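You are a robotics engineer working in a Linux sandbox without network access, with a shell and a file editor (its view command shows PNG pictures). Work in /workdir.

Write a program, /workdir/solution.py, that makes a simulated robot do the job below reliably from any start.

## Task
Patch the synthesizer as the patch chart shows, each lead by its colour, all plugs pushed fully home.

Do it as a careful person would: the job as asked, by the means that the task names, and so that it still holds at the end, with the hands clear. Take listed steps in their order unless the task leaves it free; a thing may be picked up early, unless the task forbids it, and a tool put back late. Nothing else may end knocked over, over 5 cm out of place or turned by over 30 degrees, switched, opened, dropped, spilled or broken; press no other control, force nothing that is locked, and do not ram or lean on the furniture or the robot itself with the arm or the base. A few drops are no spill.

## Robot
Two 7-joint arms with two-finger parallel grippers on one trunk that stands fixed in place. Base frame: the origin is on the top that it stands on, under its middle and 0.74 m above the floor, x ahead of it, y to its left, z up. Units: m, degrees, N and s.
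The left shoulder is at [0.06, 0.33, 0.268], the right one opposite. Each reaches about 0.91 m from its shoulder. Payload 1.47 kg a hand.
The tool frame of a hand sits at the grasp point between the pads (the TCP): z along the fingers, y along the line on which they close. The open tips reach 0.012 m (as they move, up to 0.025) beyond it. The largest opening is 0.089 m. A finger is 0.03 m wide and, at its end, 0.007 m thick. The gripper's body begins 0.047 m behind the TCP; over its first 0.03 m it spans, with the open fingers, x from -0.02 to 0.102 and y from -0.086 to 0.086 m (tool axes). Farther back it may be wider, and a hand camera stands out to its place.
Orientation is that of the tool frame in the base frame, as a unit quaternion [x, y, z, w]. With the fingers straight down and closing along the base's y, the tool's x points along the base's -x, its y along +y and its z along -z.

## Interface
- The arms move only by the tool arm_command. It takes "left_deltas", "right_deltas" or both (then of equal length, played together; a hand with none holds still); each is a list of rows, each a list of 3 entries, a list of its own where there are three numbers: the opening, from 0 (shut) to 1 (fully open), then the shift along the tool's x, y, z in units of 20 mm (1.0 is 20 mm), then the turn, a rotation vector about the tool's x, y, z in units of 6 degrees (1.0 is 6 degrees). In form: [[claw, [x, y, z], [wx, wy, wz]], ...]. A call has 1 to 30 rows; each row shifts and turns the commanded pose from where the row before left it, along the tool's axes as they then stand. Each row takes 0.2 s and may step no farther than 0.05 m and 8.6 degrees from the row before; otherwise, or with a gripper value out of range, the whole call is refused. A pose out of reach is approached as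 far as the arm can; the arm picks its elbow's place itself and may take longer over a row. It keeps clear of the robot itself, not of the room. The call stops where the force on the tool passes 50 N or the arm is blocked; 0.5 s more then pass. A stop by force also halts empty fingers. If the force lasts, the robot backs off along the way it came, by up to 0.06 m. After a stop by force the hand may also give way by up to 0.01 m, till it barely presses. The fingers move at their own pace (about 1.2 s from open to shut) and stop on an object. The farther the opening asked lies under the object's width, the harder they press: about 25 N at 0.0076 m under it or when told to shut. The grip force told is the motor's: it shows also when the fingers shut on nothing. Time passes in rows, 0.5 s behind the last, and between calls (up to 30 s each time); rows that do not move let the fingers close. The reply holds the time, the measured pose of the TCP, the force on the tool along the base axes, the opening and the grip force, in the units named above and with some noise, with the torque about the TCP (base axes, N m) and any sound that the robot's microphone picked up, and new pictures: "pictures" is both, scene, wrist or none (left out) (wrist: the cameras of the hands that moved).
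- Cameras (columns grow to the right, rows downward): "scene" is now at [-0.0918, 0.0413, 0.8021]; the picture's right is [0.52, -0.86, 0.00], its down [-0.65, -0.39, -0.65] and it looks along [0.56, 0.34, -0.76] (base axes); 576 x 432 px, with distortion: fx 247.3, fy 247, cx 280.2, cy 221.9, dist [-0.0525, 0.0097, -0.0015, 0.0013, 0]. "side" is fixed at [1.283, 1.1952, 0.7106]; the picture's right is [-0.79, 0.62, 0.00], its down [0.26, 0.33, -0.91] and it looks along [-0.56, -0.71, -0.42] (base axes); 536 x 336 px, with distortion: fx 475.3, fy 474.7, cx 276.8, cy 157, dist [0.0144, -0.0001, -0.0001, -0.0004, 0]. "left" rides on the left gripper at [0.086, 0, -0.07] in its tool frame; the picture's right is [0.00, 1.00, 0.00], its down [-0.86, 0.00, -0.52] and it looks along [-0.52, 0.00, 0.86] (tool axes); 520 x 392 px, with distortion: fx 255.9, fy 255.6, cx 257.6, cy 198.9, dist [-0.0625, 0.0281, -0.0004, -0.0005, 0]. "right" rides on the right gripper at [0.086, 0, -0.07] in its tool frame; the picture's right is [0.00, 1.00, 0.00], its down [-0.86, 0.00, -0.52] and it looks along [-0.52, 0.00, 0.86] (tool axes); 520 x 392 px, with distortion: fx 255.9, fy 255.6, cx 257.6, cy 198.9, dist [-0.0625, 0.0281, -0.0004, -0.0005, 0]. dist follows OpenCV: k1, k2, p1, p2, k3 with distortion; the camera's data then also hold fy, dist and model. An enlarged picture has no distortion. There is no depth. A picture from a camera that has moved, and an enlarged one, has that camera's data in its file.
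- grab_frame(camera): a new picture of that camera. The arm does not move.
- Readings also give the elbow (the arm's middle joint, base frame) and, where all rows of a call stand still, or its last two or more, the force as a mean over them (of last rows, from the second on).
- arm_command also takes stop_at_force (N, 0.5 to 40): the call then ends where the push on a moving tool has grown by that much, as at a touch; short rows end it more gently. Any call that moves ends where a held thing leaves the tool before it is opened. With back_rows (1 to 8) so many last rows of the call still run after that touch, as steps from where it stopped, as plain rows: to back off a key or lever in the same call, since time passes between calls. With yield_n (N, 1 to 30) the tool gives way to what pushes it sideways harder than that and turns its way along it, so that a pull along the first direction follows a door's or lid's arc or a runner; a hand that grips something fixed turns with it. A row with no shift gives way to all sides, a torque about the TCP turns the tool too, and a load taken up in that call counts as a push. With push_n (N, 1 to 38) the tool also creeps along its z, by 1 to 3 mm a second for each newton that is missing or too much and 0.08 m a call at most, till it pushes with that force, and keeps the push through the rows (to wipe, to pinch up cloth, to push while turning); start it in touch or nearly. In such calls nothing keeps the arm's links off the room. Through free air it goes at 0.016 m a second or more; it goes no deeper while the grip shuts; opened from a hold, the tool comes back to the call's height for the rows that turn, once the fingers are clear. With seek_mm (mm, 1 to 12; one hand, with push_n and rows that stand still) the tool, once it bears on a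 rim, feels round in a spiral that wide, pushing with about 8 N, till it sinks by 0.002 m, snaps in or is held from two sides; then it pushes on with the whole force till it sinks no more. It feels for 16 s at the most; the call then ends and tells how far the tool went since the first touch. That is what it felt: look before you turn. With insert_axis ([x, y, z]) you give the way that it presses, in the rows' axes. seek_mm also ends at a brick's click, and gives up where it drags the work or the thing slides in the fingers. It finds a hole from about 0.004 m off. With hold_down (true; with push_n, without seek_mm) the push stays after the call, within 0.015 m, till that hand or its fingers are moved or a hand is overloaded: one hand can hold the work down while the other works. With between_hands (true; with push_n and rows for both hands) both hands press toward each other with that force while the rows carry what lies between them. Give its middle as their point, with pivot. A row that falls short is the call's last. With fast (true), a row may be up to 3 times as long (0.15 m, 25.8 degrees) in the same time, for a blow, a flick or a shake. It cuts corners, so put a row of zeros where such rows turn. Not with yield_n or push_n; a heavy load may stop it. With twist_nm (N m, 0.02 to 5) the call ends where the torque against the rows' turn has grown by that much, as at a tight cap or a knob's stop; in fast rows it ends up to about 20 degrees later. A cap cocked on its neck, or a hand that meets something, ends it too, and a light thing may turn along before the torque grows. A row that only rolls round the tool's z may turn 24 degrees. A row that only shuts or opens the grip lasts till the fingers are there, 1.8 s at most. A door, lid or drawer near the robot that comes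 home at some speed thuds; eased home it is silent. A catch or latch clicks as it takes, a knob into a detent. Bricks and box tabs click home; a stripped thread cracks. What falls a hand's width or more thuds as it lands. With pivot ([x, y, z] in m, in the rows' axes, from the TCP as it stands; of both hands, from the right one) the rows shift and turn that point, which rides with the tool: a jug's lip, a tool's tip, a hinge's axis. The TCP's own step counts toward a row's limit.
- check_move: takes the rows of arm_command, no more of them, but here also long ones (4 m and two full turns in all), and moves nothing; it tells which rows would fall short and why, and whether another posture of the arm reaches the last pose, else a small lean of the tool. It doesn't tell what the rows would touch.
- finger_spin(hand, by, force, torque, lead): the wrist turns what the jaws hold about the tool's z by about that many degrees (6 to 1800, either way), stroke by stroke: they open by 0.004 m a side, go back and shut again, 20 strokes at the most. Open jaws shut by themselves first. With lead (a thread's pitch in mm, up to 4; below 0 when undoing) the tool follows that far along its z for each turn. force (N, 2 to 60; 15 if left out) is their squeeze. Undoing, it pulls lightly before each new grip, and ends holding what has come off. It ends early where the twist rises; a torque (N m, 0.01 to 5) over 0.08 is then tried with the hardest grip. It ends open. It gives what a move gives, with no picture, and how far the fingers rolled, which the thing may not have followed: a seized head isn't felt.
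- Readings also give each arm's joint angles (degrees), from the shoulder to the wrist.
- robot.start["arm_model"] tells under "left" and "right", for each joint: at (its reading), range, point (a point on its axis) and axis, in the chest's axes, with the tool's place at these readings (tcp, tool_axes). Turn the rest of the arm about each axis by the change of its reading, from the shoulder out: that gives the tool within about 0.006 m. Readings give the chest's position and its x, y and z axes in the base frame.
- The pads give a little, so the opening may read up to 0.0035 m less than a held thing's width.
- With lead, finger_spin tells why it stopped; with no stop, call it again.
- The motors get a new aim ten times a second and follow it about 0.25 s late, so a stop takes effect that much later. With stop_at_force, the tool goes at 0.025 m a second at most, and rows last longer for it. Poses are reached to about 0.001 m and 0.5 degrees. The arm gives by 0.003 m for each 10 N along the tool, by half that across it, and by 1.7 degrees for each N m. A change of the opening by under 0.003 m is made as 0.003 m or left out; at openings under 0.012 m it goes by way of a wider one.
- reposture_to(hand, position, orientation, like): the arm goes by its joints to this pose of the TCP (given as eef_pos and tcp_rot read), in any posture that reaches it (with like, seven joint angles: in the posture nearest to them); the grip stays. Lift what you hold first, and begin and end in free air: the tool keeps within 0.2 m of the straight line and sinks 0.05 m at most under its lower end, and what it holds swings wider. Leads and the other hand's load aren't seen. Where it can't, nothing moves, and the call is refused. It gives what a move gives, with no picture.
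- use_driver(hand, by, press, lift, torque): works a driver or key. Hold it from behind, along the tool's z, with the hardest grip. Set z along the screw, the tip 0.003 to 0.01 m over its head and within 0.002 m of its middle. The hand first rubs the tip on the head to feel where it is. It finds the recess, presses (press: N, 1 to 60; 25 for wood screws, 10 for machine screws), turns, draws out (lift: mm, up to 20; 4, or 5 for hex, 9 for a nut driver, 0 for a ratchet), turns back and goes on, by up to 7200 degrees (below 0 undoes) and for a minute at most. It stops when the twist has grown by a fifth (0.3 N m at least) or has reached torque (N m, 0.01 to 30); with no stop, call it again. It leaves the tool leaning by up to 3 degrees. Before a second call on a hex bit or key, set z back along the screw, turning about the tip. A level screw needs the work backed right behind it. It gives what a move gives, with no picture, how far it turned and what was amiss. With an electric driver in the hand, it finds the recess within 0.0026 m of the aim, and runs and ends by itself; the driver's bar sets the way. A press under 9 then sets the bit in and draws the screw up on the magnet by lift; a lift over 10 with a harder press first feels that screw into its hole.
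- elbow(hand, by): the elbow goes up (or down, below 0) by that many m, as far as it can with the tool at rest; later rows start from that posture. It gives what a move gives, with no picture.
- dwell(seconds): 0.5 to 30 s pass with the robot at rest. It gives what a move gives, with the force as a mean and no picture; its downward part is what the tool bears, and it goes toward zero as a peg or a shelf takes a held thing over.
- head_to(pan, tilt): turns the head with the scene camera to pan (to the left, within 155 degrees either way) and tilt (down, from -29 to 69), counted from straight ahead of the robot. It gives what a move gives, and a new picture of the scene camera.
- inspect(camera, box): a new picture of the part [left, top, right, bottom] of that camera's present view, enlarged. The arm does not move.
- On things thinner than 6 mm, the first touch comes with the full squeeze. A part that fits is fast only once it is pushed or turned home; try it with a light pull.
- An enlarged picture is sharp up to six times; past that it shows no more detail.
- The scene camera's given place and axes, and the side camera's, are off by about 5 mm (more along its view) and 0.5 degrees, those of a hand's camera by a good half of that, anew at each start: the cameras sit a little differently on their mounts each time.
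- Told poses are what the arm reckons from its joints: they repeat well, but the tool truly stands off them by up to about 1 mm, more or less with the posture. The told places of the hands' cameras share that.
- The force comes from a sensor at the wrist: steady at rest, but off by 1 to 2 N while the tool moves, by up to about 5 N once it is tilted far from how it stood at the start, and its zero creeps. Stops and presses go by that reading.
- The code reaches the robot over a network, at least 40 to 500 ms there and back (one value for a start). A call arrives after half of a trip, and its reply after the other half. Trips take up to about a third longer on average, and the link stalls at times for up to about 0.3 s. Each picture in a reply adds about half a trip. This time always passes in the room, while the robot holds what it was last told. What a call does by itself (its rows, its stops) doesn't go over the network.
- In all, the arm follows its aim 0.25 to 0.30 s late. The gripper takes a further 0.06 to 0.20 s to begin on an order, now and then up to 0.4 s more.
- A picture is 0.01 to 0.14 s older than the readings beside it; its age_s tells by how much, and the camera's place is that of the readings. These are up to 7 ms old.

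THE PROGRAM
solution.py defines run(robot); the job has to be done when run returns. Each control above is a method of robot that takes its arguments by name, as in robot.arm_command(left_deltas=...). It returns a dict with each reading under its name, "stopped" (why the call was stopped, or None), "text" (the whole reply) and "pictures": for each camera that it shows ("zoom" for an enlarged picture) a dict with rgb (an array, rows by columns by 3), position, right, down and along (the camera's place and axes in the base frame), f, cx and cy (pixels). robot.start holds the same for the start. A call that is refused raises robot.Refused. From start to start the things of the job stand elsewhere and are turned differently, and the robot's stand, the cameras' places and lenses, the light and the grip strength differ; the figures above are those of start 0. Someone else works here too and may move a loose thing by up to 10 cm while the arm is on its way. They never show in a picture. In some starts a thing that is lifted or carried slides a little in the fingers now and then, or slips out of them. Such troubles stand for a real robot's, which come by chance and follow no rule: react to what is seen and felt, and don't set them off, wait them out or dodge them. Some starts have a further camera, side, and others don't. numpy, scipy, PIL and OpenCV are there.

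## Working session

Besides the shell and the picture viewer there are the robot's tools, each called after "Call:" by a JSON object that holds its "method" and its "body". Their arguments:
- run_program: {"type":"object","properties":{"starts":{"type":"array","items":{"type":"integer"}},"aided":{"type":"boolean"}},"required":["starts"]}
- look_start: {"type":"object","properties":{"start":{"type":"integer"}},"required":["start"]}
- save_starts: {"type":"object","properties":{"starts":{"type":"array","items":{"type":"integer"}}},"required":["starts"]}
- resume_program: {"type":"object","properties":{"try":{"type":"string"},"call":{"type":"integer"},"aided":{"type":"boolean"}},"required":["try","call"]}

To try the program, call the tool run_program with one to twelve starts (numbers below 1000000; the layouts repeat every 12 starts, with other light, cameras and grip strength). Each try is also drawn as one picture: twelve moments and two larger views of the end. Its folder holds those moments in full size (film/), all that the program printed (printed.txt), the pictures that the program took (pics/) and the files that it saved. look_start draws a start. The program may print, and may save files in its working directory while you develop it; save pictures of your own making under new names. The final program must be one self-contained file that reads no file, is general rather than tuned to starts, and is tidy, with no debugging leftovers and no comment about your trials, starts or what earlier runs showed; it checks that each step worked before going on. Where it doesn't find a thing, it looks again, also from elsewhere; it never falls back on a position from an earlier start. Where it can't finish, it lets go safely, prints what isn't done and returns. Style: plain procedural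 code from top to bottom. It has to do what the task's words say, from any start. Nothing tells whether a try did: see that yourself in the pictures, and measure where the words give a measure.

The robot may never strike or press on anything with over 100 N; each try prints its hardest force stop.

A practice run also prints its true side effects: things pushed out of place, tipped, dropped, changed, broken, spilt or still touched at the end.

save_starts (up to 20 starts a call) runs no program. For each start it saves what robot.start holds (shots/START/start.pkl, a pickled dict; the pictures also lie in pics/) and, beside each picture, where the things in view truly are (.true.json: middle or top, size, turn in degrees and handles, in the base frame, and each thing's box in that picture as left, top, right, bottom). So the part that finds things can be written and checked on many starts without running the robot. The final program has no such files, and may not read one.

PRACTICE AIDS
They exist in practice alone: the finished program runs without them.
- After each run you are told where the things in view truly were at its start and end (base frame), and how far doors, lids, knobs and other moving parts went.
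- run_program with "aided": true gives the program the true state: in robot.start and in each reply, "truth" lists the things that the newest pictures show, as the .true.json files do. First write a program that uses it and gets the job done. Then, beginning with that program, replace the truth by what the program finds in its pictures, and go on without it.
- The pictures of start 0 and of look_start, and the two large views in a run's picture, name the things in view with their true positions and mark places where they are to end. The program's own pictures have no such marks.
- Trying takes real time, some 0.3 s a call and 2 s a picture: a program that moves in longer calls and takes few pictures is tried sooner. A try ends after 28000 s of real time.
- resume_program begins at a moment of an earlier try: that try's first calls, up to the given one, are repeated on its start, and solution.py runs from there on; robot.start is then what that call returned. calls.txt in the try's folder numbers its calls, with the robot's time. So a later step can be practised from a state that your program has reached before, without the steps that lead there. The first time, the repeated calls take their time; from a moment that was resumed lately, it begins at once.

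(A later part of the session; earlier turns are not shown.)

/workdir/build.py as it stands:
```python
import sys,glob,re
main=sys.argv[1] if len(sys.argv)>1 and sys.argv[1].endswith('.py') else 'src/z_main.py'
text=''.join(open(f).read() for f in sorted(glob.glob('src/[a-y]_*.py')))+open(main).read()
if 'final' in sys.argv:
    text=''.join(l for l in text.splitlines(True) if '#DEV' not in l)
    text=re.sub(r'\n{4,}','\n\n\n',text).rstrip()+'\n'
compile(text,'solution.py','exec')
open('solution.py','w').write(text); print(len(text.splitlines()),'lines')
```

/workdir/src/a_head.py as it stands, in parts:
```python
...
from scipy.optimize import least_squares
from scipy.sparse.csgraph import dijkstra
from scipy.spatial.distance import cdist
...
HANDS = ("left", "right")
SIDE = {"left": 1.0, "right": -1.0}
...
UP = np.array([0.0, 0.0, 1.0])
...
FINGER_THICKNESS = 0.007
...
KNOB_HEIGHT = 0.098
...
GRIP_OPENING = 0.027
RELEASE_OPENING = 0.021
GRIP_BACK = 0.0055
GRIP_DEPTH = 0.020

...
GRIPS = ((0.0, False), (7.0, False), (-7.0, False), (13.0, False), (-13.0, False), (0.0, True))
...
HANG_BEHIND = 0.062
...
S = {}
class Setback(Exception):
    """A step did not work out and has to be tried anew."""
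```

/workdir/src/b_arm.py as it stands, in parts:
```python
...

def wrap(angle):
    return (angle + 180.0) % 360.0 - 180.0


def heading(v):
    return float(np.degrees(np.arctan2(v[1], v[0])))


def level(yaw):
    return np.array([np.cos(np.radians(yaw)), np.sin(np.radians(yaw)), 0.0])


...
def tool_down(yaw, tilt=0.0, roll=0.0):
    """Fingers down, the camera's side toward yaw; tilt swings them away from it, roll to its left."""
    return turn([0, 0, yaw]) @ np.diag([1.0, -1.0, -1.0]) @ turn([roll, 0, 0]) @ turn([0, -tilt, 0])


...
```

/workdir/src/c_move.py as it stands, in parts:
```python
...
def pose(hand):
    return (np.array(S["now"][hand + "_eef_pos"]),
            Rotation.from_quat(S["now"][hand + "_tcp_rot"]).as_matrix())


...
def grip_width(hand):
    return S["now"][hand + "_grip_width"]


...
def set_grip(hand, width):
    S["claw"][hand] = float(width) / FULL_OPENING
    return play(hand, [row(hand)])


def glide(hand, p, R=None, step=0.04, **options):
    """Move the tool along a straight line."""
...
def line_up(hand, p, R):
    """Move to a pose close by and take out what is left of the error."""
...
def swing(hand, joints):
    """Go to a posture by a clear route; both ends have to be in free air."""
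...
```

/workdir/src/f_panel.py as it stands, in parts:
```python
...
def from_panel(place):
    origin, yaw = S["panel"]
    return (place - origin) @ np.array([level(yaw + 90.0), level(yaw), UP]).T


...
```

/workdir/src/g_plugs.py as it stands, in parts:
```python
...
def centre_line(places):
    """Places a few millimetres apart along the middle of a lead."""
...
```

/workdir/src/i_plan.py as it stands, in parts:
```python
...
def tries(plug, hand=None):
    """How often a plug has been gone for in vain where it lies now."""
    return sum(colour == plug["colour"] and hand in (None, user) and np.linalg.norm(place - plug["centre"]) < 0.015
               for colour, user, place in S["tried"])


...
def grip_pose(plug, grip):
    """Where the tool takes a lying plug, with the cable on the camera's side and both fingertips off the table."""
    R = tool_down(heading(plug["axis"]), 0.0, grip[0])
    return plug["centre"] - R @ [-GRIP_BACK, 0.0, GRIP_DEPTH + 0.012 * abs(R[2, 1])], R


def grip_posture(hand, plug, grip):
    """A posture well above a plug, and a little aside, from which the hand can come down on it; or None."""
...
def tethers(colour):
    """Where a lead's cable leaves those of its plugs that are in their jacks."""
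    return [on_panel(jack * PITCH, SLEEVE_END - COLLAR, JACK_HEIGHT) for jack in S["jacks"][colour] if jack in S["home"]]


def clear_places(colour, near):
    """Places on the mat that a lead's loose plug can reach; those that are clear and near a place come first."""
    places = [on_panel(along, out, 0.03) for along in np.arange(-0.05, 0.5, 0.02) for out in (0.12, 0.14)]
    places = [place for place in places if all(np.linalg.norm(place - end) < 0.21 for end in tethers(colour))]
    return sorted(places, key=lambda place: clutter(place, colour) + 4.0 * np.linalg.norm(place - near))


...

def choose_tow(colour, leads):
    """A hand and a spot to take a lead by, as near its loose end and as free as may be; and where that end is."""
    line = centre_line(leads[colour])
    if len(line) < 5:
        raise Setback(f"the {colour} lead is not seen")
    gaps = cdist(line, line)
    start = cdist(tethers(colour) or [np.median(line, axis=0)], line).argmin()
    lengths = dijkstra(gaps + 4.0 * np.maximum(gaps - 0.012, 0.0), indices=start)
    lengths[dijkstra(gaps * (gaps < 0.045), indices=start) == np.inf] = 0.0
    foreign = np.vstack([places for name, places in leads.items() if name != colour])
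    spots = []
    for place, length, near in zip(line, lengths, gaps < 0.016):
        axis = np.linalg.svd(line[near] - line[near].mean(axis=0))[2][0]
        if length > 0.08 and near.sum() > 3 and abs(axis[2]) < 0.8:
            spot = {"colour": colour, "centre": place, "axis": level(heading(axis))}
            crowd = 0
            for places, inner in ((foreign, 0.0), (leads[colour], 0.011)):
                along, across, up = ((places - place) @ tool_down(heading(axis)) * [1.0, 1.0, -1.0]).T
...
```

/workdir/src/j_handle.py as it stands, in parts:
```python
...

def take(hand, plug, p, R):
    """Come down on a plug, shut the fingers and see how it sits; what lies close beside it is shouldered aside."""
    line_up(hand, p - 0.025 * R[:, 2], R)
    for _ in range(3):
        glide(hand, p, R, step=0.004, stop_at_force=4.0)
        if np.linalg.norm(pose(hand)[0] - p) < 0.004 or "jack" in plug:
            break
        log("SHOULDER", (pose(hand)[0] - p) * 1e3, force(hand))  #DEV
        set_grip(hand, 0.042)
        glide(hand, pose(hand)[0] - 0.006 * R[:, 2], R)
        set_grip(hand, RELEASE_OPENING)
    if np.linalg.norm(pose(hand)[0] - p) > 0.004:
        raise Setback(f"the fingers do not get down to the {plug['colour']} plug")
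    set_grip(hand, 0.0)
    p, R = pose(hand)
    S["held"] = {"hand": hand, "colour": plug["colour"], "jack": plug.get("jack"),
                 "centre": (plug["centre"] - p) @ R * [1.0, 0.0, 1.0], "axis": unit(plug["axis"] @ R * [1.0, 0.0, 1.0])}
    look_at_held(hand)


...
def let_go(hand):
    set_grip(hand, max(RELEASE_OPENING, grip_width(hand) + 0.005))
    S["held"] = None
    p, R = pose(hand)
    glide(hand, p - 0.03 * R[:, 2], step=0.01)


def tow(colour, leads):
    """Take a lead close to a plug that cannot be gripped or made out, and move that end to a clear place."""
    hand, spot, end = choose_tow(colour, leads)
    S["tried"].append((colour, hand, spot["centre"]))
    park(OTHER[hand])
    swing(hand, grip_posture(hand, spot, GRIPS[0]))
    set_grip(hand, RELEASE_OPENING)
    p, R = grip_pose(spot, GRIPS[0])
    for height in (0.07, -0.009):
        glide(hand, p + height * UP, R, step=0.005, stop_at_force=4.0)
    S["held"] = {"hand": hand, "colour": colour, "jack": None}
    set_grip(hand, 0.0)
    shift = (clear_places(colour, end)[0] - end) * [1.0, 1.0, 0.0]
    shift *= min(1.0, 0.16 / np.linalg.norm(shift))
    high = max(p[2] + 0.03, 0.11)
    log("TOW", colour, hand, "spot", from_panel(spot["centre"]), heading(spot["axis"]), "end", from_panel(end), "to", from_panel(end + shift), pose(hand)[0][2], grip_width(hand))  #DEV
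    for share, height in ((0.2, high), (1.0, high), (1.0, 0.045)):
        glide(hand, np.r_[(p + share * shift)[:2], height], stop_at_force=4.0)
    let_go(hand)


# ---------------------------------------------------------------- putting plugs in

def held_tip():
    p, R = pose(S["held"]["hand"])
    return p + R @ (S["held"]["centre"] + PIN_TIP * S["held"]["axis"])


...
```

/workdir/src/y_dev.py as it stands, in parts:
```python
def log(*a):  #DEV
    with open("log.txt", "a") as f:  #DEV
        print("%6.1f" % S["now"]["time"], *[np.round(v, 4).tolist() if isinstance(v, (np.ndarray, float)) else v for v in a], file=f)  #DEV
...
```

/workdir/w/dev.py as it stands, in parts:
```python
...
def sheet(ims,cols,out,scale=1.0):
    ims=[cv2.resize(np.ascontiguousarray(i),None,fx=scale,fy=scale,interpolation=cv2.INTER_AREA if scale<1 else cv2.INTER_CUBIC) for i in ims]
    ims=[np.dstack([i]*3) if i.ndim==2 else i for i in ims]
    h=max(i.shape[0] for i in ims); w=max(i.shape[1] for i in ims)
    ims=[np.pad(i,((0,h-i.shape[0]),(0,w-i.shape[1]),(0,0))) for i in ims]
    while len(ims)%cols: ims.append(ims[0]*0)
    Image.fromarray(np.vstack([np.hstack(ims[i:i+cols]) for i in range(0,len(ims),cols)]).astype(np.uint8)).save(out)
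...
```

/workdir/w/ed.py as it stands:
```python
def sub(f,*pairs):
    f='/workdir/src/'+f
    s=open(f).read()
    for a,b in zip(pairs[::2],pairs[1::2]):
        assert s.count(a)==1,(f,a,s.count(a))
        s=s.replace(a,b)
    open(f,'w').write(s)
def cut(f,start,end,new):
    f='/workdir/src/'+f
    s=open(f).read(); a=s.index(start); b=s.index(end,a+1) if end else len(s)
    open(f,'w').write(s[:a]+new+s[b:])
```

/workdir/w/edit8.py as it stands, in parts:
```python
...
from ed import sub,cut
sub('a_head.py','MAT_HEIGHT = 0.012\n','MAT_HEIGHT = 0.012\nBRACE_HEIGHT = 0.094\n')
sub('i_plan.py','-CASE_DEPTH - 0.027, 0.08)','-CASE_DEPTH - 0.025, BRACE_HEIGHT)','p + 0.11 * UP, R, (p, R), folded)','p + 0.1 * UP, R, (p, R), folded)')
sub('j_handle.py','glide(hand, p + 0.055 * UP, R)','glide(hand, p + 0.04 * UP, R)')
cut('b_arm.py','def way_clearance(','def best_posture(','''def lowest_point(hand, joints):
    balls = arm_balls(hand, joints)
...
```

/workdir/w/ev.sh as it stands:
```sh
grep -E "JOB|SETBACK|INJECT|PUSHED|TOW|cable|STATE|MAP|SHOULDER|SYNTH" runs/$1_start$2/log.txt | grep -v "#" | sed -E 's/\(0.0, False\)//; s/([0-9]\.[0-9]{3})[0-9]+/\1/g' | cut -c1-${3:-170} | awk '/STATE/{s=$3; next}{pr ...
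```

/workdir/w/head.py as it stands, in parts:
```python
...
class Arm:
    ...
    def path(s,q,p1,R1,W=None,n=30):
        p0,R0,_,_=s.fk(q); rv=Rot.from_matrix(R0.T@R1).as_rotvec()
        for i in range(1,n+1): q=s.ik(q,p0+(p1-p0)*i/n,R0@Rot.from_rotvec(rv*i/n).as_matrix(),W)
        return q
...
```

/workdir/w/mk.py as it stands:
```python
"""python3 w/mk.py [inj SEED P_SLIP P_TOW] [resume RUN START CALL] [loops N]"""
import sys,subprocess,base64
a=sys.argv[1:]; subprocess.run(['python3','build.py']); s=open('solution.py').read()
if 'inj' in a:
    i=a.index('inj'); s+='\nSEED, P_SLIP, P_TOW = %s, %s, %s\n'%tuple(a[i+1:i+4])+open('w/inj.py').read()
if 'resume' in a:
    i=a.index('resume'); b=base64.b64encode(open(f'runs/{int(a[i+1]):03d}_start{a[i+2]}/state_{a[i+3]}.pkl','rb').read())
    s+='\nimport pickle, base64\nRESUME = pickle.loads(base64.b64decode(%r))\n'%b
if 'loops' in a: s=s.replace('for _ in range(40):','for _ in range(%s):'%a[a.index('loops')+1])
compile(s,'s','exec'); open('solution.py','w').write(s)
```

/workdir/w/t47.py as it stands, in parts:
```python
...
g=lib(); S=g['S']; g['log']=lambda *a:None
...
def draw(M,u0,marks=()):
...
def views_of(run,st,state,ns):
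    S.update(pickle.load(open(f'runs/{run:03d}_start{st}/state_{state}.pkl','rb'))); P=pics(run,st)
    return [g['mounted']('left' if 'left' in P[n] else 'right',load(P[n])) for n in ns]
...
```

```bash
cd /workdir && grep -E "grab_frame (left|right)" runs/024_start109/log.txt | awk '{print $1,$2,$4,$6}' | tr '\n' ';'; ls runs/024_start109/pics | head -5; ls runs/024_start109
```

```text
240.8 #187 left 51;240.8 #188 right 52;248.8 #191 right 53;250.7 #193 right 54;252.3 #195 right 55;254.8 #197 right 56;257.0 #199 right 57;297.8 #219 left 62;297.8 #220 right 63;305.4 #223 right 64;307.4 #225 right 65;309.8 #227 right 66;312.3 #229 right 67;314.5 #231 right 68;324.5 #236 right 69;328.4 #239 right 71;350.6 #261 left 77;350.6 #262 right 78;358.1 #265 right 79;360.9 #267 right 80;362.7 #269 right 81;364.3 #271 right 82;366.6 #273 right 83;213_scene.json
213_scene.png
214_zoom.json
214_zoom.png
215_zoom.json
calls.txt
film
film.png
log.txt
pics
printed.txt
solution.py
state_182.pkl
state_211.pkl
state_256.pkl
truth.txt
```

```bash
cd /workdir && cat > w/t48.py <<'E'
import sys; sys.path.insert(0,'w')
from t47 import *
run,st,state,ns,near=eval(sys.argv[1])
views=views_of(run,st,state,ns); M=g['map_leads'](views,g['on_panel'](*near))
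im=draw(M,near[0]); print([g['from_panel'](v['position']).round(2).tolist() for v in views])
sheet([v['rgb'] for v in views]+[cv2.resize(im,(422,392),interpolation=cv2.INTER_AREA)],3,'w/a.png',float(sys.argv[2]) if len(sys.argv)>2 else 1.0)
E
python3 w/t48.py "(24,109,182,range(6,11),(0.111,0.1,0))"
```

```text
[[0.01, 0.24, 0.26], [0.04, 0.07, 0.29], [0.11, 0.17, 0.27], [0.18, 0.08, 0.29], [0.21, 0.24, 0.26]]
```

View /workdir/w/a.png

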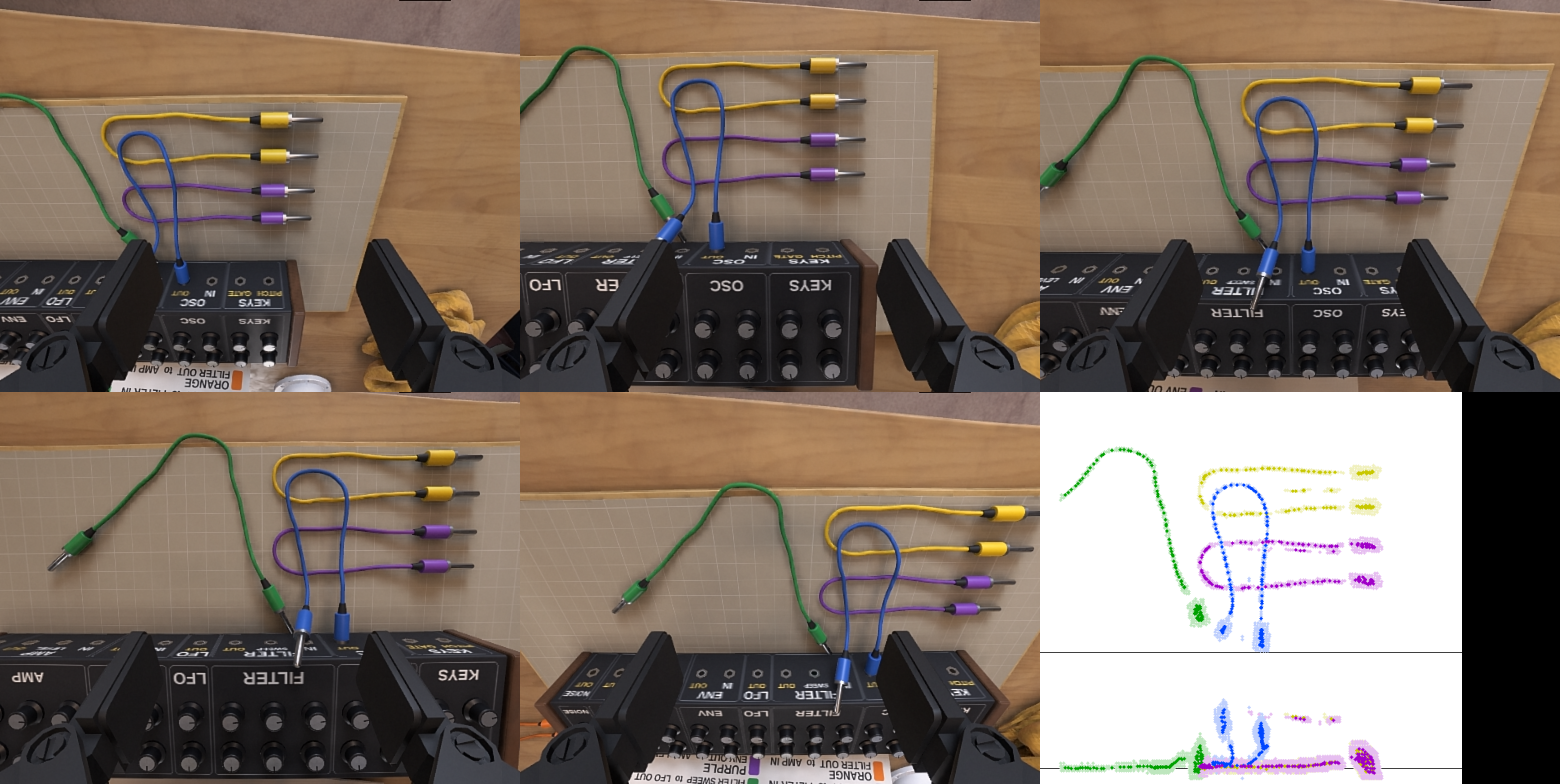

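```bash
cd /workdir && python3 - <<'E'
import sys
sys.path.insert(0,'w')
from ed import sub,cut
sub('a_head.py','import dijkstra','import dijkstra, minimum_spanning_tree')
sub('i_plan.py','''    lengths = dijkstra(gaps + 4.0 * np.maximum(gaps - 0.012, 0.0), indices=start)
    lengths[dijkstra(gaps * (gaps < 0.045), indices=start) == np.inf] = 0.0
''','''    lengths = dijkstra(minimum_spanning_tree(gaps * (gaps < 0.032)), directed=False, indices=start)
    lengths[np.isinf(lengths)] = 0.0
''')
E
python3 w/t48.py "(24,109,256,range(32,37),(0.132,0.1,0))"
```

```text
[[0.03, 0.24, 0.26], [0.06, 0.08, 0.29], [0.13, 0.17, 0.27], [0.2, 0.07, 0.29], [0.23, 0.24, 0.26]]
```

View /workdir/w/a.png

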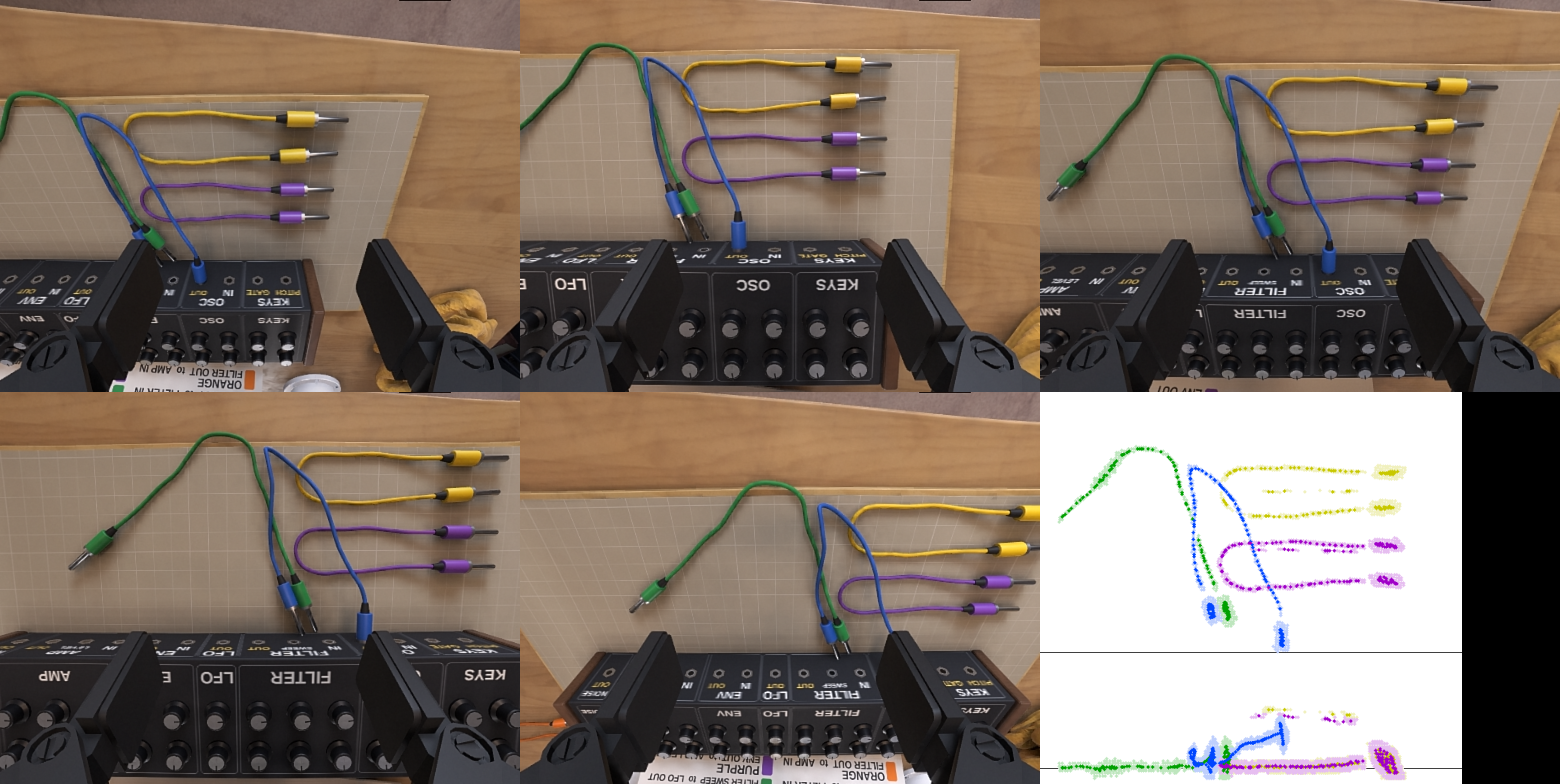

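```bash
cd /workdir && python3 - <<'E'
import sys
sys.path.insert(0,'w')
from ed import sub,cut
cut('i_plan.py','def choose_tow',None,'''def crowding(leads, colour, place, yaw):
    """How much of the leads is in the way of fingers that take a cable at a place."""
    crowd = 0
    for name, places in leads.items():
        along, across, down = ((places - place) @ tool_down(yaw)).T
        beside = (np.abs(across) < CABLE_OPENING / 2 + FINGER_THICKNESS + 0.001) & (np.abs(along) < 0.017) & (down < 0.004)
        crowd += np.sum(beside & ((np.abs(across) > 0.005) | (name != colour)))
    return 0.05 * np.log1p(crowd / 4.0)


def cable_spots(colour, leads):
    """Spots on a lead's cable, each with the lengths before and beyond it; free ones near its loose end come first."""
    line = centre_line(leads[colour])
    if len(line) < 5:
        raise Setback(f"the {colour} lead is not seen")
    gaps = cdist(line, line)
    start = cdist(tethers(colour) or [np.median(line, axis=0)], line).argmin() % len(line)
    lengths = dijkstra(minimum_spanning_tree(gaps * (gaps < 0.032)), directed=False, indices=start)
    lengths[np.isinf(lengths)] = 0.0
    spots = []
    for place, length, near in zip(line, lengths, gaps < 0.016):
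        onward = (lengths[near] - lengths[near].mean()) @ line[near]
        if length > 0.08 and near.sum() > 3 and abs(onward[2]) < np.linalg.norm(onward[:2]):
            spot = {"colour": colour, "centre": place, "onward": level(heading(onward)),
                    "before": length, "beyond": lengths.max() - length}
            cost = spot["beyond"] + crowding(leads, colour, place, heading(onward)) + 0.15 * tries(spot)
            spots.append(dict(spot, cost=cost))
    return sorted(spots, key=lambda spot: spot["cost"])


def choose_tow(colour, leads):
    """A hand and the best spot on a lead's cable that it can take."""
    for spot in cable_spots(colour, leads)[:40]:
        for hand in sorted(HANDS, key=lambda hand: -SIDE[hand] * spot["centre"][1]):
            for axis in sorted((spot["onward"], -spot["onward"]), key=lambda axis: -axis[0]):
                if grip_posture(hand, dict(spot, axis=axis), GRIPS[0]) is not None:
                    return hand, dict(spot, axis=axis)
    raise Setback(f"the {colour} lead offers no grip")


''')
sub('a_head.py','RELEASE_OPENING = 0.021\n','RELEASE_OPENING = 0.021\nCABLE_OPENING = 0.013\n')
sub('b_arm.py','def wrap(angle):','''def at_most(v, length):
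    return v * min(1.0, length / (np.linalg.norm(v) + 1e-9))


def wrap(angle):''') if 'def wrap(angle):' in open('src/b_arm.py').read() else sub('a_head.py','def wrap(angle):','''def at_most(v, length):
    return v * min(1.0, length / (np.linalg.norm(v) + 1e-9))


def wrap(angle):''')
cut('j_handle.py','def tow(colour, leads):','# ----','''def tow(colour, leads):
    """Take a lead by its cable, close to a plug that cannot be gripped or made out, and move that end to a clear place."""
    hand, spot = choose_tow(colour, leads)
    start = spot["centre"]
    S["tried"].append((colour, hand, start))
    swing(hand, grip_posture(hand, spot, GRIPS[0]))
    set_grip(hand, CABLE_OPENING)
    p, R = grip_pose(spot, GRIPS[0])
    p = p - GRIP_BACK * R[:, 0]
    glide(hand, p + 0.08 * UP, R, stop_at_force=4.0)
    line_up(hand, p + 0.08 * UP, R)
    glide(hand, p - 0.009 * UP, R, step=0.005, stop_at_force=4.0)
    S["held"] = {"hand": hand, "colour": colour, "jack": None}
    set_grip(hand, 0.0)
    hang = min(spot["beyond"], HANG_BEHIND) * spot["onward"]
    shift = at_most((clear_places(colour, start + hang)[0] - hang - start) * [1.0, 1.0, 0.0], 0.16)
    high = max(KNOB_HEIGHT + 0.012, 0.05 + spot["beyond"])
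    log("TOW", colour, hand, "spot", from_panel(start), heading(spot["onward"]), spot["before"], spot["beyond"], spot["cost"], "to", from_panel(start + shift), "z", pose(hand)[0][2], grip_width(hand))  #DEV
    for share, height in ((0.2, high), (1.0, high), (1.0, 0.025)):
        place = np.r_[(start + share * shift)[:2], height]
        for end in tethers(colour):
            place = end + at_most(place - end, 0.8 * spot["before"])
        glide(hand, place + p - start, stop_at_force=4.0)
    let_go(hand)


''')
cut('j_handle.py','def take(hand, plug, p, R):','    if np.linalg.norm(pose(hand)[0] - p) > 0.004:','''def take(hand, plug, p, R):
    """Come down on a plug, shut the fingers and see how it sits."""
    line_up(hand, p - 0.025 * R[:, 2], R)
    glide(hand, p, R, step=0.004, stop_at_force=4.0)
''')
E
cat > w/t49.py <<'E'
import sys; sys.path.insert(0,'w')
from t47 import *
for run,st,state,ns,near,c in eval(sys.argv[1]):
    views=views_of(run,st,state,ns); M=g['map_leads'](views,g['on_panel'](*near))
    for s in g['cable_spots'](c,M)[:12:2]: print(g['from_panel'](s['centre']).round(3),round(g['heading'](s['onward'])),[round(float(s[k]),3) for k in ('before','beyond','cost')])
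    print()
E
python3 w/t49.py "[(24,109,182,range(6,11),(0.111,0.1,0),'blue'),(24,109,256,range(32,37),(0.132,0.1,0),'blue')]"; python3 w/mk.py resume 23 109 182 loops 4
```

```text
[0.136 0.087 0.016] -163 [0.262, 0.106, 0.117]
[0.13  0.047 0.027] 179 [0.305, 0.062, 0.121]
[0.13  0.052 0.023] -175 [0.299, 0.069, 0.141]
[0.13  0.052 0.023] -175 [0.298, 0.069, 0.142]
[0.13  0.059 0.02 ] -171 [0.291, 0.077, 0.179]
[0.137 0.094 0.016] -162 [0.254, 0.113, 0.207]

[0.19  0.13  0.026] -178 [0.243, 0.138, 0.138]
[0.19  0.14  0.029] -176 [0.233, 0.148, 0.148]
[0.19  0.148 0.03 ] -173 [0.225, 0.156, 0.156]
[0.19  0.152 0.03 ] -171 [0.221, 0.16, 0.16]
[0.191 0.16  0.031] -167 [0.213, 0.168, 0.168]
[0.193 0.172 0.03 ] -170 [0.201, 0.18, 0.18]

1729 lines
```

Call:
{"method": "resume_program", "body": {"try": "023_start109", "call": 182, "aided": true}}

```text
start 109: the program ran to its end; ended at 601 s after 295 calls; force stops 0; side effects: none; picture: runs/025_start109/film.png
truly, at the start (base frame, m): red patch lead middle [0.369, 0.52, 0.003]; red patch plug middle [0.444, 0.437, 0.007], turned 4.0 degrees; red patch plug middle [0.414, 0.417, 0.007], turned -138.0 degrees; yellow patch lead middle [0.613, -0.108, 0.015]; yellow patch plug middle [0.64, -0.217, 0.019], turned -4.0 degrees; yellow patch plug middle [0.604, -0.22, 0.019], turned -164.0 degrees; blue patch lead middle [0.588, 0.212, 0.015]; blue patch plug middle [0.615, 0.102, 0.019], turned -11.0 degrees; blue patch plug middle [0.579, 0.099, 0.019], turned -142.0 degrees; green patch lead middle [0.513, 0.206, 0.015]; green patch plug middle [0.54, 0.096, 0.019], turned -9.0 degrees; green patch plug middle [0.504, 0.093, 0.019], turned -157.0 degrees; orange patch lead middle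 [0.188, 0.472, 0.003]; orange patch plug middle [0.236, 0.371, 0.007], turned 8.0 degrees; orange patch plug middle [0.202, 0.361, 0.007], turned -152.0 degrees; purple patch lead middle [0.538, -0.114, 0.015]
truly, at the end (base frame, m): red patch lead middle [0.369, 0.52, 0.003]; red patch plug middle [0.444, 0.437, 0.007], turned 4.0 degrees; red patch plug middle [0.414, 0.417, 0.007], turned -138.0 degrees; yellow patch lead middle [0.615, -0.108, 0.015]; yellow patch plug middle [0.64, -0.217, 0.019], turned -111.0 degrees; yellow patch plug middle [0.604, -0.22, 0.019], turned -138.0 degrees; blue patch lead middle [0.557, -0.105, 0.035]; blue patch plug middle [0.452, -0.114, 0.048], turned -95.0 degrees; blue patch plug middle [0.449, -0.08, 0.048], turned -86.0 degrees; green patch lead middle [0.549, -0.006, 0.037]; green patch plug middle [0.441, 0.021, 0.048], turned 94.0 degrees; green patch plug middle [0.447, -0.047, 0.048], turned 97.0 degrees; orange patch lead middle [0.188, 0.472, 0.003]; orange patch plug middle [0.236, 0.371, 0.007], turned 8.0 degrees; orange patch plug middle [0.202, 0.361, 0.007], turned -152.0 degrees; purple patch lead middle [0.538, -0.112, 0.015]
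Not done: no red plug is in jack 1; no red plug is in jack 3; no orange plug is in jack 7; no orange plug is in jack 11; no yellow plug is in jack 2; no yellow plug is in jack 9; no purple plug is in jack 10; no purple plug is in jack 12.
```

```bash
cd /workdir && bash w/ev.sh 025 109; grep -E "loose (blue|green)" runs/025_start109/log.txt
```

```text
[182]  261.3 MAP [0.111, 0.1, 0.0] 5 {'red': 0, 'orange': 0, 'yellow': 1976, 'green': 1233, 'blue': 1732, 'purple': 2191}
 277.6 TOW blue right spot [0.130, 0.049, 0.024] -177.726 0.300 0.068 0.137 to [0.236, 0.169, 0.024] z 0.040 0.003
[212]  301.6 JOB blue right 4  [0.565, 0.058, 0.013] None
 379.1 PUSHED True -1.344 16.721
[294]  394.8 JOB green left 5  [0.528, 0.164, 0.013] [0.405, 0.068, 0.44]
 486.6 PUSHED True 0.426 15.700
[389]  505.0 JOB green left 7  [0.600, 0.147, 0.013] None
 585.6 PUSHED True -0.561 9.786
 240.8 loose green [(0.374, 0.102, -49, 3.5)]
 240.8 loose blue []
 301.6 loose green [(0.374, 0.102, -50, 3.5)]
 301.6 loose blue [(0.265, 0.13, -41, 3.5)]
 394.8 loose green [(0.375, 0.102, -49, 3.5)]
 505.0 loose green [(0.351, 0.172, -107, 3.5)]
```

```bash
cd /workdir && python3 w/mk.py inj 'int(1e4*np.random.rand())' 0.33 0.1 loops 30
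```

```text
1729 lines
```

Call:
{"method": "run_program", "body": {"starts": [115,117,128,132], "aided": true}}

```text
start 115: the program ran to its end; ended at 1915 s after 1510 calls; force stops 0; side effects: none; picture: runs/026_start115/film.png
truly, at the start (base frame, m): red patch lead middle [0.416, 0.591, 0.005]; red patch plug middle [0.433, 0.479, 0.007], turned -180.0 degrees; red patch plug middle [0.399, 0.481, 0.007], turned 177.0 degrees; yellow patch lead middle [0.609, -0.14, 0.015]; yellow patch plug middle [0.627, -0.251, 0.019], turned -8.0 degrees; yellow patch plug middle [0.591, -0.251, 0.019], turned -169.0 degrees; blue patch lead middle [0.611, 0.18, 0.015]; blue patch plug middle [0.628, 0.069, 0.019], turned -15.0 degrees; blue patch plug middle [0.592, 0.069, 0.019], turned -147.0 degrees; green patch lead middle [0.536, 0.18, 0.015]; green patch plug middle [0.553, 0.069, 0.019], turned -14.0 degrees; green patch plug middle [0.517, 0.069, 0.019], turned -161.0 degrees; orange patch lead middle [0.369, 0.511, 0.003]; orange patch plug middle [0.349, 0.401, 0.007], turned -32.0 degrees; orange patch plug middle [0.314, 0.412, 0.007], turned -61.0 degrees; purple patch lead middle [0.534, -0.14, 0.015]
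truly, at the end (base frame, m): red patch lead middle [0.555, -0.196, 0.03]; red patch plug middle [0.447, -0.235, 0.048], turned 92.0 degrees; red patch plug middle [0.448, -0.167, 0.048], turned 62.0 degrees; yellow patch lead middle [0.532, -0.08, 0.031]; yellow patch plug middle [0.448, -0.201, 0.048], turned 93.0 degrees; yellow patch plug middle [0.449, 0.037, 0.048], turned 108.0 degrees; blue patch lead middle [0.554, -0.122, 0.03]; blue patch plug middle [0.448, -0.133, 0.048], turned 113.0 degrees; blue patch plug middle [0.448, -0.099, 0.048], turned -91.0 degrees; green patch lead middle [0.551, -0.026, 0.035]; green patch plug middle [0.449, 0.003, 0.048], turned 90.0 degrees; green patch plug middle [0.448, -0.065, 0.048], turned -94.0 degrees; orange patch lead middle [0.559, -0.012, 0.026]; orange patch plug middle [0.449, -0.031, 0.048], turned -96.0 degrees; orange patch plug middle [0.508, 0.017, 0.019], turned 21.0 degrees; purple patch lead middle [0.553, 0.094, 0.034]
Not done: no orange plug is in jack 11.

start 117: the program ran to its end; ended at 1653 s after 1150 calls; force stops 0; side effects: none; picture: runs/026_start117/film.png
truly, at the start (base frame, m): red patch lead middle [0.482, 0.686, 0.003]; red patch plug middle [0.49, 0.574, 0.007], turned -33.0 degrees; red patch plug middle [0.454, 0.577, 0.007], turned -177.0 degrees; yellow patch lead middle [0.617, -0.014, 0.015]; yellow patch plug middle [0.631, -0.126, 0.019], turned -10.0 degrees; yellow patch plug middle [0.595, -0.124, 0.019], turned -171.0 degrees; blue patch lead middle [0.63, 0.306, 0.015]; blue patch plug middle [0.644, 0.194, 0.019], turned -18.0 degrees; blue patch plug middle [0.608, 0.196, 0.019], turned -149.0 degrees; green patch lead middle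 [0.555, 0.309, 0.015]; green patch plug middle [0.569, 0.197, 0.019], turned -16.0 degrees; green patch plug middle [0.533, 0.199, 0.019], turned -163.0 degrees; orange patch lead middle [0.25, 0.605, 0.003]; orange patch plug middle [0.261, 0.493, 0.007], turned -12.0 degrees; orange patch plug middle [0.225, 0.495, 0.007], turned -171.0 degrees; purple patch lead middle [0.542, -0.011, 0.015]
truly, at the end (base frame, m): red patch lead middle [0.56, -0.063, 0.03]; red patch plug middle [0.452, -0.103, 0.048], turned 90.0 degrees; red patch plug middle [0.455, -0.035, 0.048], turned 79.0 degrees; yellow patch lead middle [0.545, 0.048, 0.037]; yellow patch plug middle [0.454, -0.069, 0.048], turned 94.0 degrees; yellow patch plug middle [0.463, 0.169, 0.048], turned -93.0 degrees; blue patch lead middle [0.565, 0.016, 0.028]; blue patch plug middle [0.457, -0.001, 0.048], turned 95.0 degrees; blue patch plug middle [0.458, 0.033, 0.048], turned 94.0 degrees; green patch lead middle [0.559, 0.091, 0.036]; green patch plug middle [0.459, 0.067, 0.048], turned 88.0 degrees; green patch plug middle [0.461, 0.135, 0.048], turned 91.0 degrees; orange patch lead middle [0.568, 0.166, 0.035]; orange patch plug middle [0.46, 0.101, 0.048], turned 88.0 degrees; orange patch plug middle [0.466, 0.237, 0.048], turned -92.0 degrees; purple patch lead middle [0.555, 0.228, 0.031]
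All leads are patched and every plug is home.

start 128: the program ran to its end; ended at 2009 s after 1691 calls; force stops 0; side effects: none; picture: runs/026_start128/film.png
truly, at the start (base frame, m): red patch lead middle [0.465, 0.664, 0.003]; red patch plug middle [0.444, 0.554, 0.007], turned -49.0 degrees; red patch plug middle [0.411, 0.566, 0.007], turned 169.0 degrees; yellow patch lead middle [0.593, 0.001, 0.015]; yellow patch plug middle [0.612, -0.109, 0.019], turned -8.0 degrees; yellow patch plug middle [0.576, -0.11, 0.019], turned -168.0 degrees; blue patch lead middle [0.593, 0.322, 0.015]; blue patch plug middle [0.611, 0.211, 0.019], turned -15.0 degrees; blue patch plug middle [0.575, 0.21, 0.019], turned -146.0 degrees; green patch lead middle [0.518, 0.321, 0.015]; green patch plug middle [0.536, 0.21, 0.019], turned -14.0 degrees; green patch plug middle [0.5, 0.21, 0.019], turned -161.0 degrees; orange patch lead middle [0.283, 0.603, 0.003]; orange patch plug middle [0.278, 0.491, 0.007], turned -21.0 degrees; orange patch plug middle [0.243, 0.498, 0.007], turned -180.0 degrees; purple patch lead middle [0.518, 0.001, 0.015]
truly, at the end (base frame, m): red patch lead middle [0.538, -0.054, 0.028]; red patch plug middle [0.431, -0.095, 0.048], turned 93.0 degrees; red patch plug middle [0.431, -0.027, 0.048], turned 91.0 degrees; yellow patch lead middle [0.492, 0.054, 0.041]; yellow patch plug middle [0.432, -0.06, 0.048], turned -89.0 degrees; yellow patch plug middle [0.431, 0.177, 0.048], turned 91.0 degrees; blue patch lead middle [0.539, 0.024, 0.028]; blue patch plug middle [0.431, 0.007, 0.048], turned 93.0 degrees; blue patch plug middle [0.431, 0.041, 0.048], turned -94.0 degrees; green patch lead middle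 [0.533, 0.103, 0.038]; green patch plug middle [0.431, 0.075, 0.048], turned 90.0 degrees; green patch plug middle [0.431, 0.143, 0.048], turned 89.0 degrees; orange patch lead middle [0.536, 0.177, 0.029]; orange patch plug middle [0.431, 0.109, 0.048], turned 92.0 degrees; orange patch plug middle [0.432, 0.245, 0.048], turned -95.0 degrees; purple patch lead middle [0.539, 0.24, 0.031]
All leads are patched and every plug is home.

start 132: the program ran to its end; ended at 2031 s after 1427 calls; force stops 0; side effects: none; picture: runs/026_start132/film.png
truly, at the start (base frame, m): red patch lead middle [0.441, 0.655, 0.003]; red patch plug middle [0.497, 0.558, 0.007], turned -8.0 degrees; red patch plug middle [0.464, 0.545, 0.007], turned -150.0 degrees; yellow patch lead middle [0.617, -0.027, 0.015]; yellow patch plug middle [0.638, -0.137, 0.019], turned -7.0 degrees; yellow patch plug middle [0.602, -0.138, 0.019], turned -167.0 degrees; blue patch lead middle [0.612, 0.293, 0.015]; blue patch plug middle [0.632, 0.183, 0.019], turned -14.0 degrees; blue patch plug middle [0.596, 0.182, 0.019], turned -145.0 degrees; green patch lead middle [0.536, 0.292, 0.015]; green patch plug middle [0.557, 0.181, 0.019], turned -13.0 degrees; green patch plug middle [0.521, 0.18, 0.019], turned -160.0 degrees; orange patch lead middle [0.2, 0.58, 0.003]; orange patch plug middle [0.239, 0.475, 0.007], turned 2.0 degrees; orange patch plug middle [0.204, 0.468, 0.007], turned -157.0 degrees; purple patch lead middle [0.542, -0.028, 0.015]
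truly, at the end (base frame, m): red patch lead middle [0.562, -0.071, 0.034]; red patch plug middle [0.458, -0.125, 0.048], turned 92.0 degrees; red patch plug middle [0.457, -0.057, 0.048], turned 88.0 degrees; yellow patch lead middle [0.541, 0.031, 0.037]; yellow patch plug middle [0.457, -0.091, 0.048], turned 92.0 degrees; yellow patch plug middle [0.453, 0.146, 0.048], turned -89.0 degrees; blue patch lead middle [0.563, -0.002, 0.028]; blue patch plug middle [0.456, -0.023, 0.048], turned -94.0 degrees; blue patch plug middle [0.455, 0.011, 0.048], turned -90.0 degrees; green patch lead middle [0.555, 0.094, 0.032]; green patch plug middle [0.455, 0.045, 0.048], turned 100.0 degrees; green patch plug middle [0.453, 0.113, 0.048], turned 92.0 degrees; orange patch lead middle [0.557, 0.148, 0.03]; orange patch plug middle [0.454, 0.079, 0.048], turned 96.0 degrees; orange patch plug middle [0.452, 0.215, 0.048], turned -90.0 degrees; purple patch lead middle [0.551, 0.212, 0.028]
All leads are patched and every plug is home.
```

```bash
cd /workdir; for s in 115 128 132 117; do echo == $s; bash w/ev.sh 026 $s 150 | sed -E "s/\{.*\}//" | awk '/JOB/{if(j)j=""; j=$0; next} /PUSHED True/{print substr(j,1,34), "ok"; j=""; next} {if(j)print j; j=""; print}' | grep -vE "^.{0,40} ok$" ; done
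```

```text
== 115
[29]   37.4 JOB green left 5  [0.553, 0.081, 0.013] [0.405, 0.038, 0.44]
  85.9 INJECT slip [0.169, 0.062, 0.154]
  93.3 SETBACK the green lead has caught or slipped
[148]  208.2 JOB blue left 4  [0.578, 0.014, 0.013] None
 239.4 INJECT slip [0.135, 0.062, 0.155]
 242.3 SETBACK the blue lead has caught or slipped
[180]  267.5 MAP [0.109, 0.1, 0.0] 5 
 283.6 TOW blue right spot [0.133, 0.051, 0.021] -169.684 0.283 0.007 0.007 to [0.251, 0.127, 0.021] z 0.040 0.003
[210]  327.7 MAP [0.178, 0.1, 0.0] 5 
 344.6 TOW blue left spot [0.234, 0.102, 0.017] 137.490 0.304 0.065 0.065 to [0.208, 0.165, 0.017] z 0.036 0.006
[669]  862.9 JOB purple right 9  [0.548, -0.242, 0.013] [0.485, 0.038, 0.44]
 906.0 INJECT slip [0.249, 0.038, 0.180]
 908.2 SETBACK the purple lead has caught or slipped
[963] 1213.8 JOB orange left 10  [0.579, 0.194, 0.013] None
1237.8 INJECT slip [0.340, 0.062, 0.154]
1245.9 SETBACK the orange lead has caught or slipped
[997] 1251.3 JOB orange left 10  [0.518, 0.123, 0.013] None
1273.2 SETBACK the orange lead has caught or slipped
[1019] 1296.4 MAP [0.278, 0.1, 0.0] 5 
1313.3 TOW orange left spot [0.332, 0.093, 0.018] 137.172 0.320 0.079 0.079 to [0.178, 0.135, 0.018] z 0.036 0.008
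[1049] 1336.3 JOB orange right 10  [0.572, -0.040, 0.013] None
1343.6 SETBACK the orange plug is not where it was seen
[1063] 1346.7 JOB orange left 10  [0.572, -0.040, 0.013] None
1354.6 SETBACK the orange plug is not where it was seen
[1076] 1377.6 MAP [0.199, 0.104, 0.0] 5 
1395.0 TOW orange right spot [0.229, 0.183, 0.014] -99.205 0.273 0.059 0.105 to [0.089, 0.149, 0.014] z 0.037 0.003
[1107] 1413.6 JOB orange left 10  [0.550, 0.007, 0.013] None
1430.3 SETBACK the fingers do not get down to the orange plug
[1130] 1436.1 JOB orange right 10  [0.549, 0.010, 0.013] None
1454.1 SETBACK the fingers do not get down to the orange plug
[1152] 1478.3 MAP [0.215, 0.1, 0.0] 5 
1496.2 TOW orange right spot [0.213, 0.080, 0.016] 111.065 0.291 0.0 0.093 to [0.061, 0.129, 0.016] z 0.044 0.002
[1356] 1728.6 MAP [0.197, 0.1, 0.0] 5 
1728.6 INJECT tow
1746.8 TOW orange right spot [0.161, 0.170, 0.036] -85.496 0.163 0.022 0.042 to [0.272, 0.138, 0.036] z 0.046 0.003
[1391] 1785.2 MAP [0.218, 0.1, 0.0] 5 
1785.2 JOB orange right 10  [0.504, -0.000, 0.013] None
1808.2 SETBACK the orange lead has caught or slipped
[1432] 1833.8 MAP [0.216, 0.1, 0.0] 5 
1850.6 TOW orange left spot [0.248, 0.161, 0.027] 41.644 0.167 0.058 0.070 to [0.230, 0.096, 0.027] z 0.039 0.002
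[1462] 1867.6 JOB orange left 10  [0.513, 0.006, 0.013] None
1882.7 SETBACK the fingers do not get down to the orange plug
[1484] 1903.2 MAP [0.214, 0.1, 0.0] 5 
1903.2 JOB orange left 10  [0.510, 0.006, 0.013] None
1910.8 SETBACK the orange plug is not where it was seen
== 128
[28]   37.7 JOB green left 5  [0.538, 0.222, 0.013] [0.405, 0.038, 0.44]
  71.2 INJECT slip [0.405, 0.038, 0.388]
  73.4 SETBACK the green lead has caught or slipped
[146]  190.6 JOB blue left 4  [0.566, 0.129, 0.013] None
 223.3 INJECT slip [0.136, 0.059, 0.067]
 226.3 SETBACK a hand was stopped while the plug went in
[183]  253.9 MAP [0.102, 0.1, 0.0] 5 
[375]  458.2 JOB orange left 10  [0.558, 0.324, 0.013] None
 473.9 SETBACK the fingers do not get down to the orange plug
[399]  478.4 INJECT tow
 498.2 MAP [0.314, 0.102, 0.0] 5 
 515.4 TOW orange left spot [0.388, 0.136, 0.017] 104.068 0.309 0.053 0.053 to [0.297, 0.152, 0.017] z 0.037 0.007
[429]  551.3 MAP [0.263, 0.110, 0.0] 5 
 567.0 TOW orange left spot [0.309, 0.153, 0.016] 114.232 0.308 0.056 0.056 to [0.298, 0.162, 0.016] z 0.037 0.007
[461]  582.2 INJECT tow
 598.2 MAP [0.264, 0.113, 0.0] 5 
 615.0 TOW orange left spot [0.335, 0.148, 0.030] 112.032 0.347 0.011 0.052 to [0.318, 0.144, 0.030] z 0.044 0.013
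[665]  825.9 JOB yellow left 1  [0.566, 0.336, 0.013] None
 841.9 SETBACK the fingers do not get down to the yellow plug
[689]  846.8 JOB yellow left 1  [0.566, 0.329, 0.013] None
 861.4 SETBACK the fingers do not get down to the yellow plug
[709]  883.9 MAP [0.345, 0.105, 0.0] 5 
 901.6 TOW yellow left spot [0.417, 0.136, 0.034] 94.675 0.339 0.028 0.062 to [0.422, 0.142, 0.034] z 0.050 0.0
[740]  918.6 JOB yellow left 1  [0.561, 0.326, 0.013] None
 958.4 INJECT slip [0.034, 0.061, 0.155]
 968.0 SETBACK the yellow lead has caught or slipped
[776]  992.5 MAP [0.220, 0.1, 0.0] 5 
1009.3 TOW yellow right spot [0.074, 0.050, 0.027] -130.434 0.241 0.077 0.077 to [0.199, 0.150, 0.027] z 0.040 0.002
[805] 1048.0 MAP [0.213, 0.128, 0.0] 5 
1066.9 TOW yellow left spot [0.147, 0.177, 0.031] -179.554 0.321 0.033 0.033 to [0.190, 0.173, 0.031] z 0.049 0.0
[840] 1082.3 JOB yellow left 1  [0.611, 0.048, 0.013] None
1114.5 INJECT slip [0.032, 0.061, 0.155]
1122.5 SETBACK the yellow lead has caught or slipped
[1215] 1526.2 JOB purple left 11  [0.545, 0.368, 0.013] None
1556.4 INJECT slip [0.374, 0.066, 0.067]
1594.7 PUSHED False -5.169 6.300
1607.4 SETBACK the plug in jack 12 is not seen
[1462] 1797.9 JOB red right 0  [0.550, -0.110, 0.013] None
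1828.3 INJECT slip [-0.001, 0.063, 0.068]
1863.9 PUSHED False -5.009 5.801
1876.8 SETBACK the plug in jack 1 is not seen
[1548] 1898.3 MAP [0.051, 0.1, 0.0] 5 
== 132
[112]  171.9 INJECT tow
 195.5 MAP [0.254, 0.1, 0.0] 5 
 215.2 TOW green left spot [0.344, 0.120, 0.028] 104.065 0.349 0.017 0.017 to [0.233, 0.123, 0.028] z 0.044 0.013
[147]  235.5 INJECT tow
 261.0 MAP [0.193, 0.1, 0.0] 5 
 282.8 TOW green left spot [0.207, 0.111, 0.017] 82.799 0.303 0.059 0.059 to [0.190, 0.111, 0.017] z 0.037 0.007
[181]  327.4 MAP [0.188, 0.1, 0.0] 5 
 348.7 TOW green left spot [0.229, 0.115, 0.026] 81.654 0.347 0.014 0.059 to [0.236, 0.117, 0.026] z 0.05 0.0
[216]  366.8 JOB green right 7  [0.562, 0.103, 0.013] None
 401.3 INJECT slip [0.239, 0.062, 0.155]
 404.4 SETBACK the green lead has caught or slipped
[248]  435.4 MAP [0.182, 0.1, 0.0] 5 
[607]  917.0 JOB purple left 11  [0.590, 0.288, 0.013] None
 947.7 INJECT slip [0.374, 0.062, 0.155]
 956.9 SETBACK the purple lead has caught or slipped
[983] 1443.8 JOB yellow right 1  [0.570, -0.087, 0.013] None
1479.7 INJECT slip [0.034, 0.059, 0.068]
1482.4 SETBACK a hand was stopped while the plug went in
[1201] 1762.6 JOB red right 0  [0.579, -0.191, 0.013] None
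1798.2 INJECT slip [0.000, 0.065, 0.068]
1841.1 PUSHED False -5.597 0.599
1856.1 SETBACK the plug in jack 1 is not seen
[1281] 1886.1 MAP [0.061, 0.1, 0.0] 5 
== 117
[801] 1178.1 INJECT tow
1202.0 MAP [0.160, 0.105, 0.0] 5 
1222.3 TOW yellow right spot [0.057, 0.138, 0.032] -99.559 0.376 0.030 0.042 to [0.217, 0.140, 0.032] z 0.049 0.0
```

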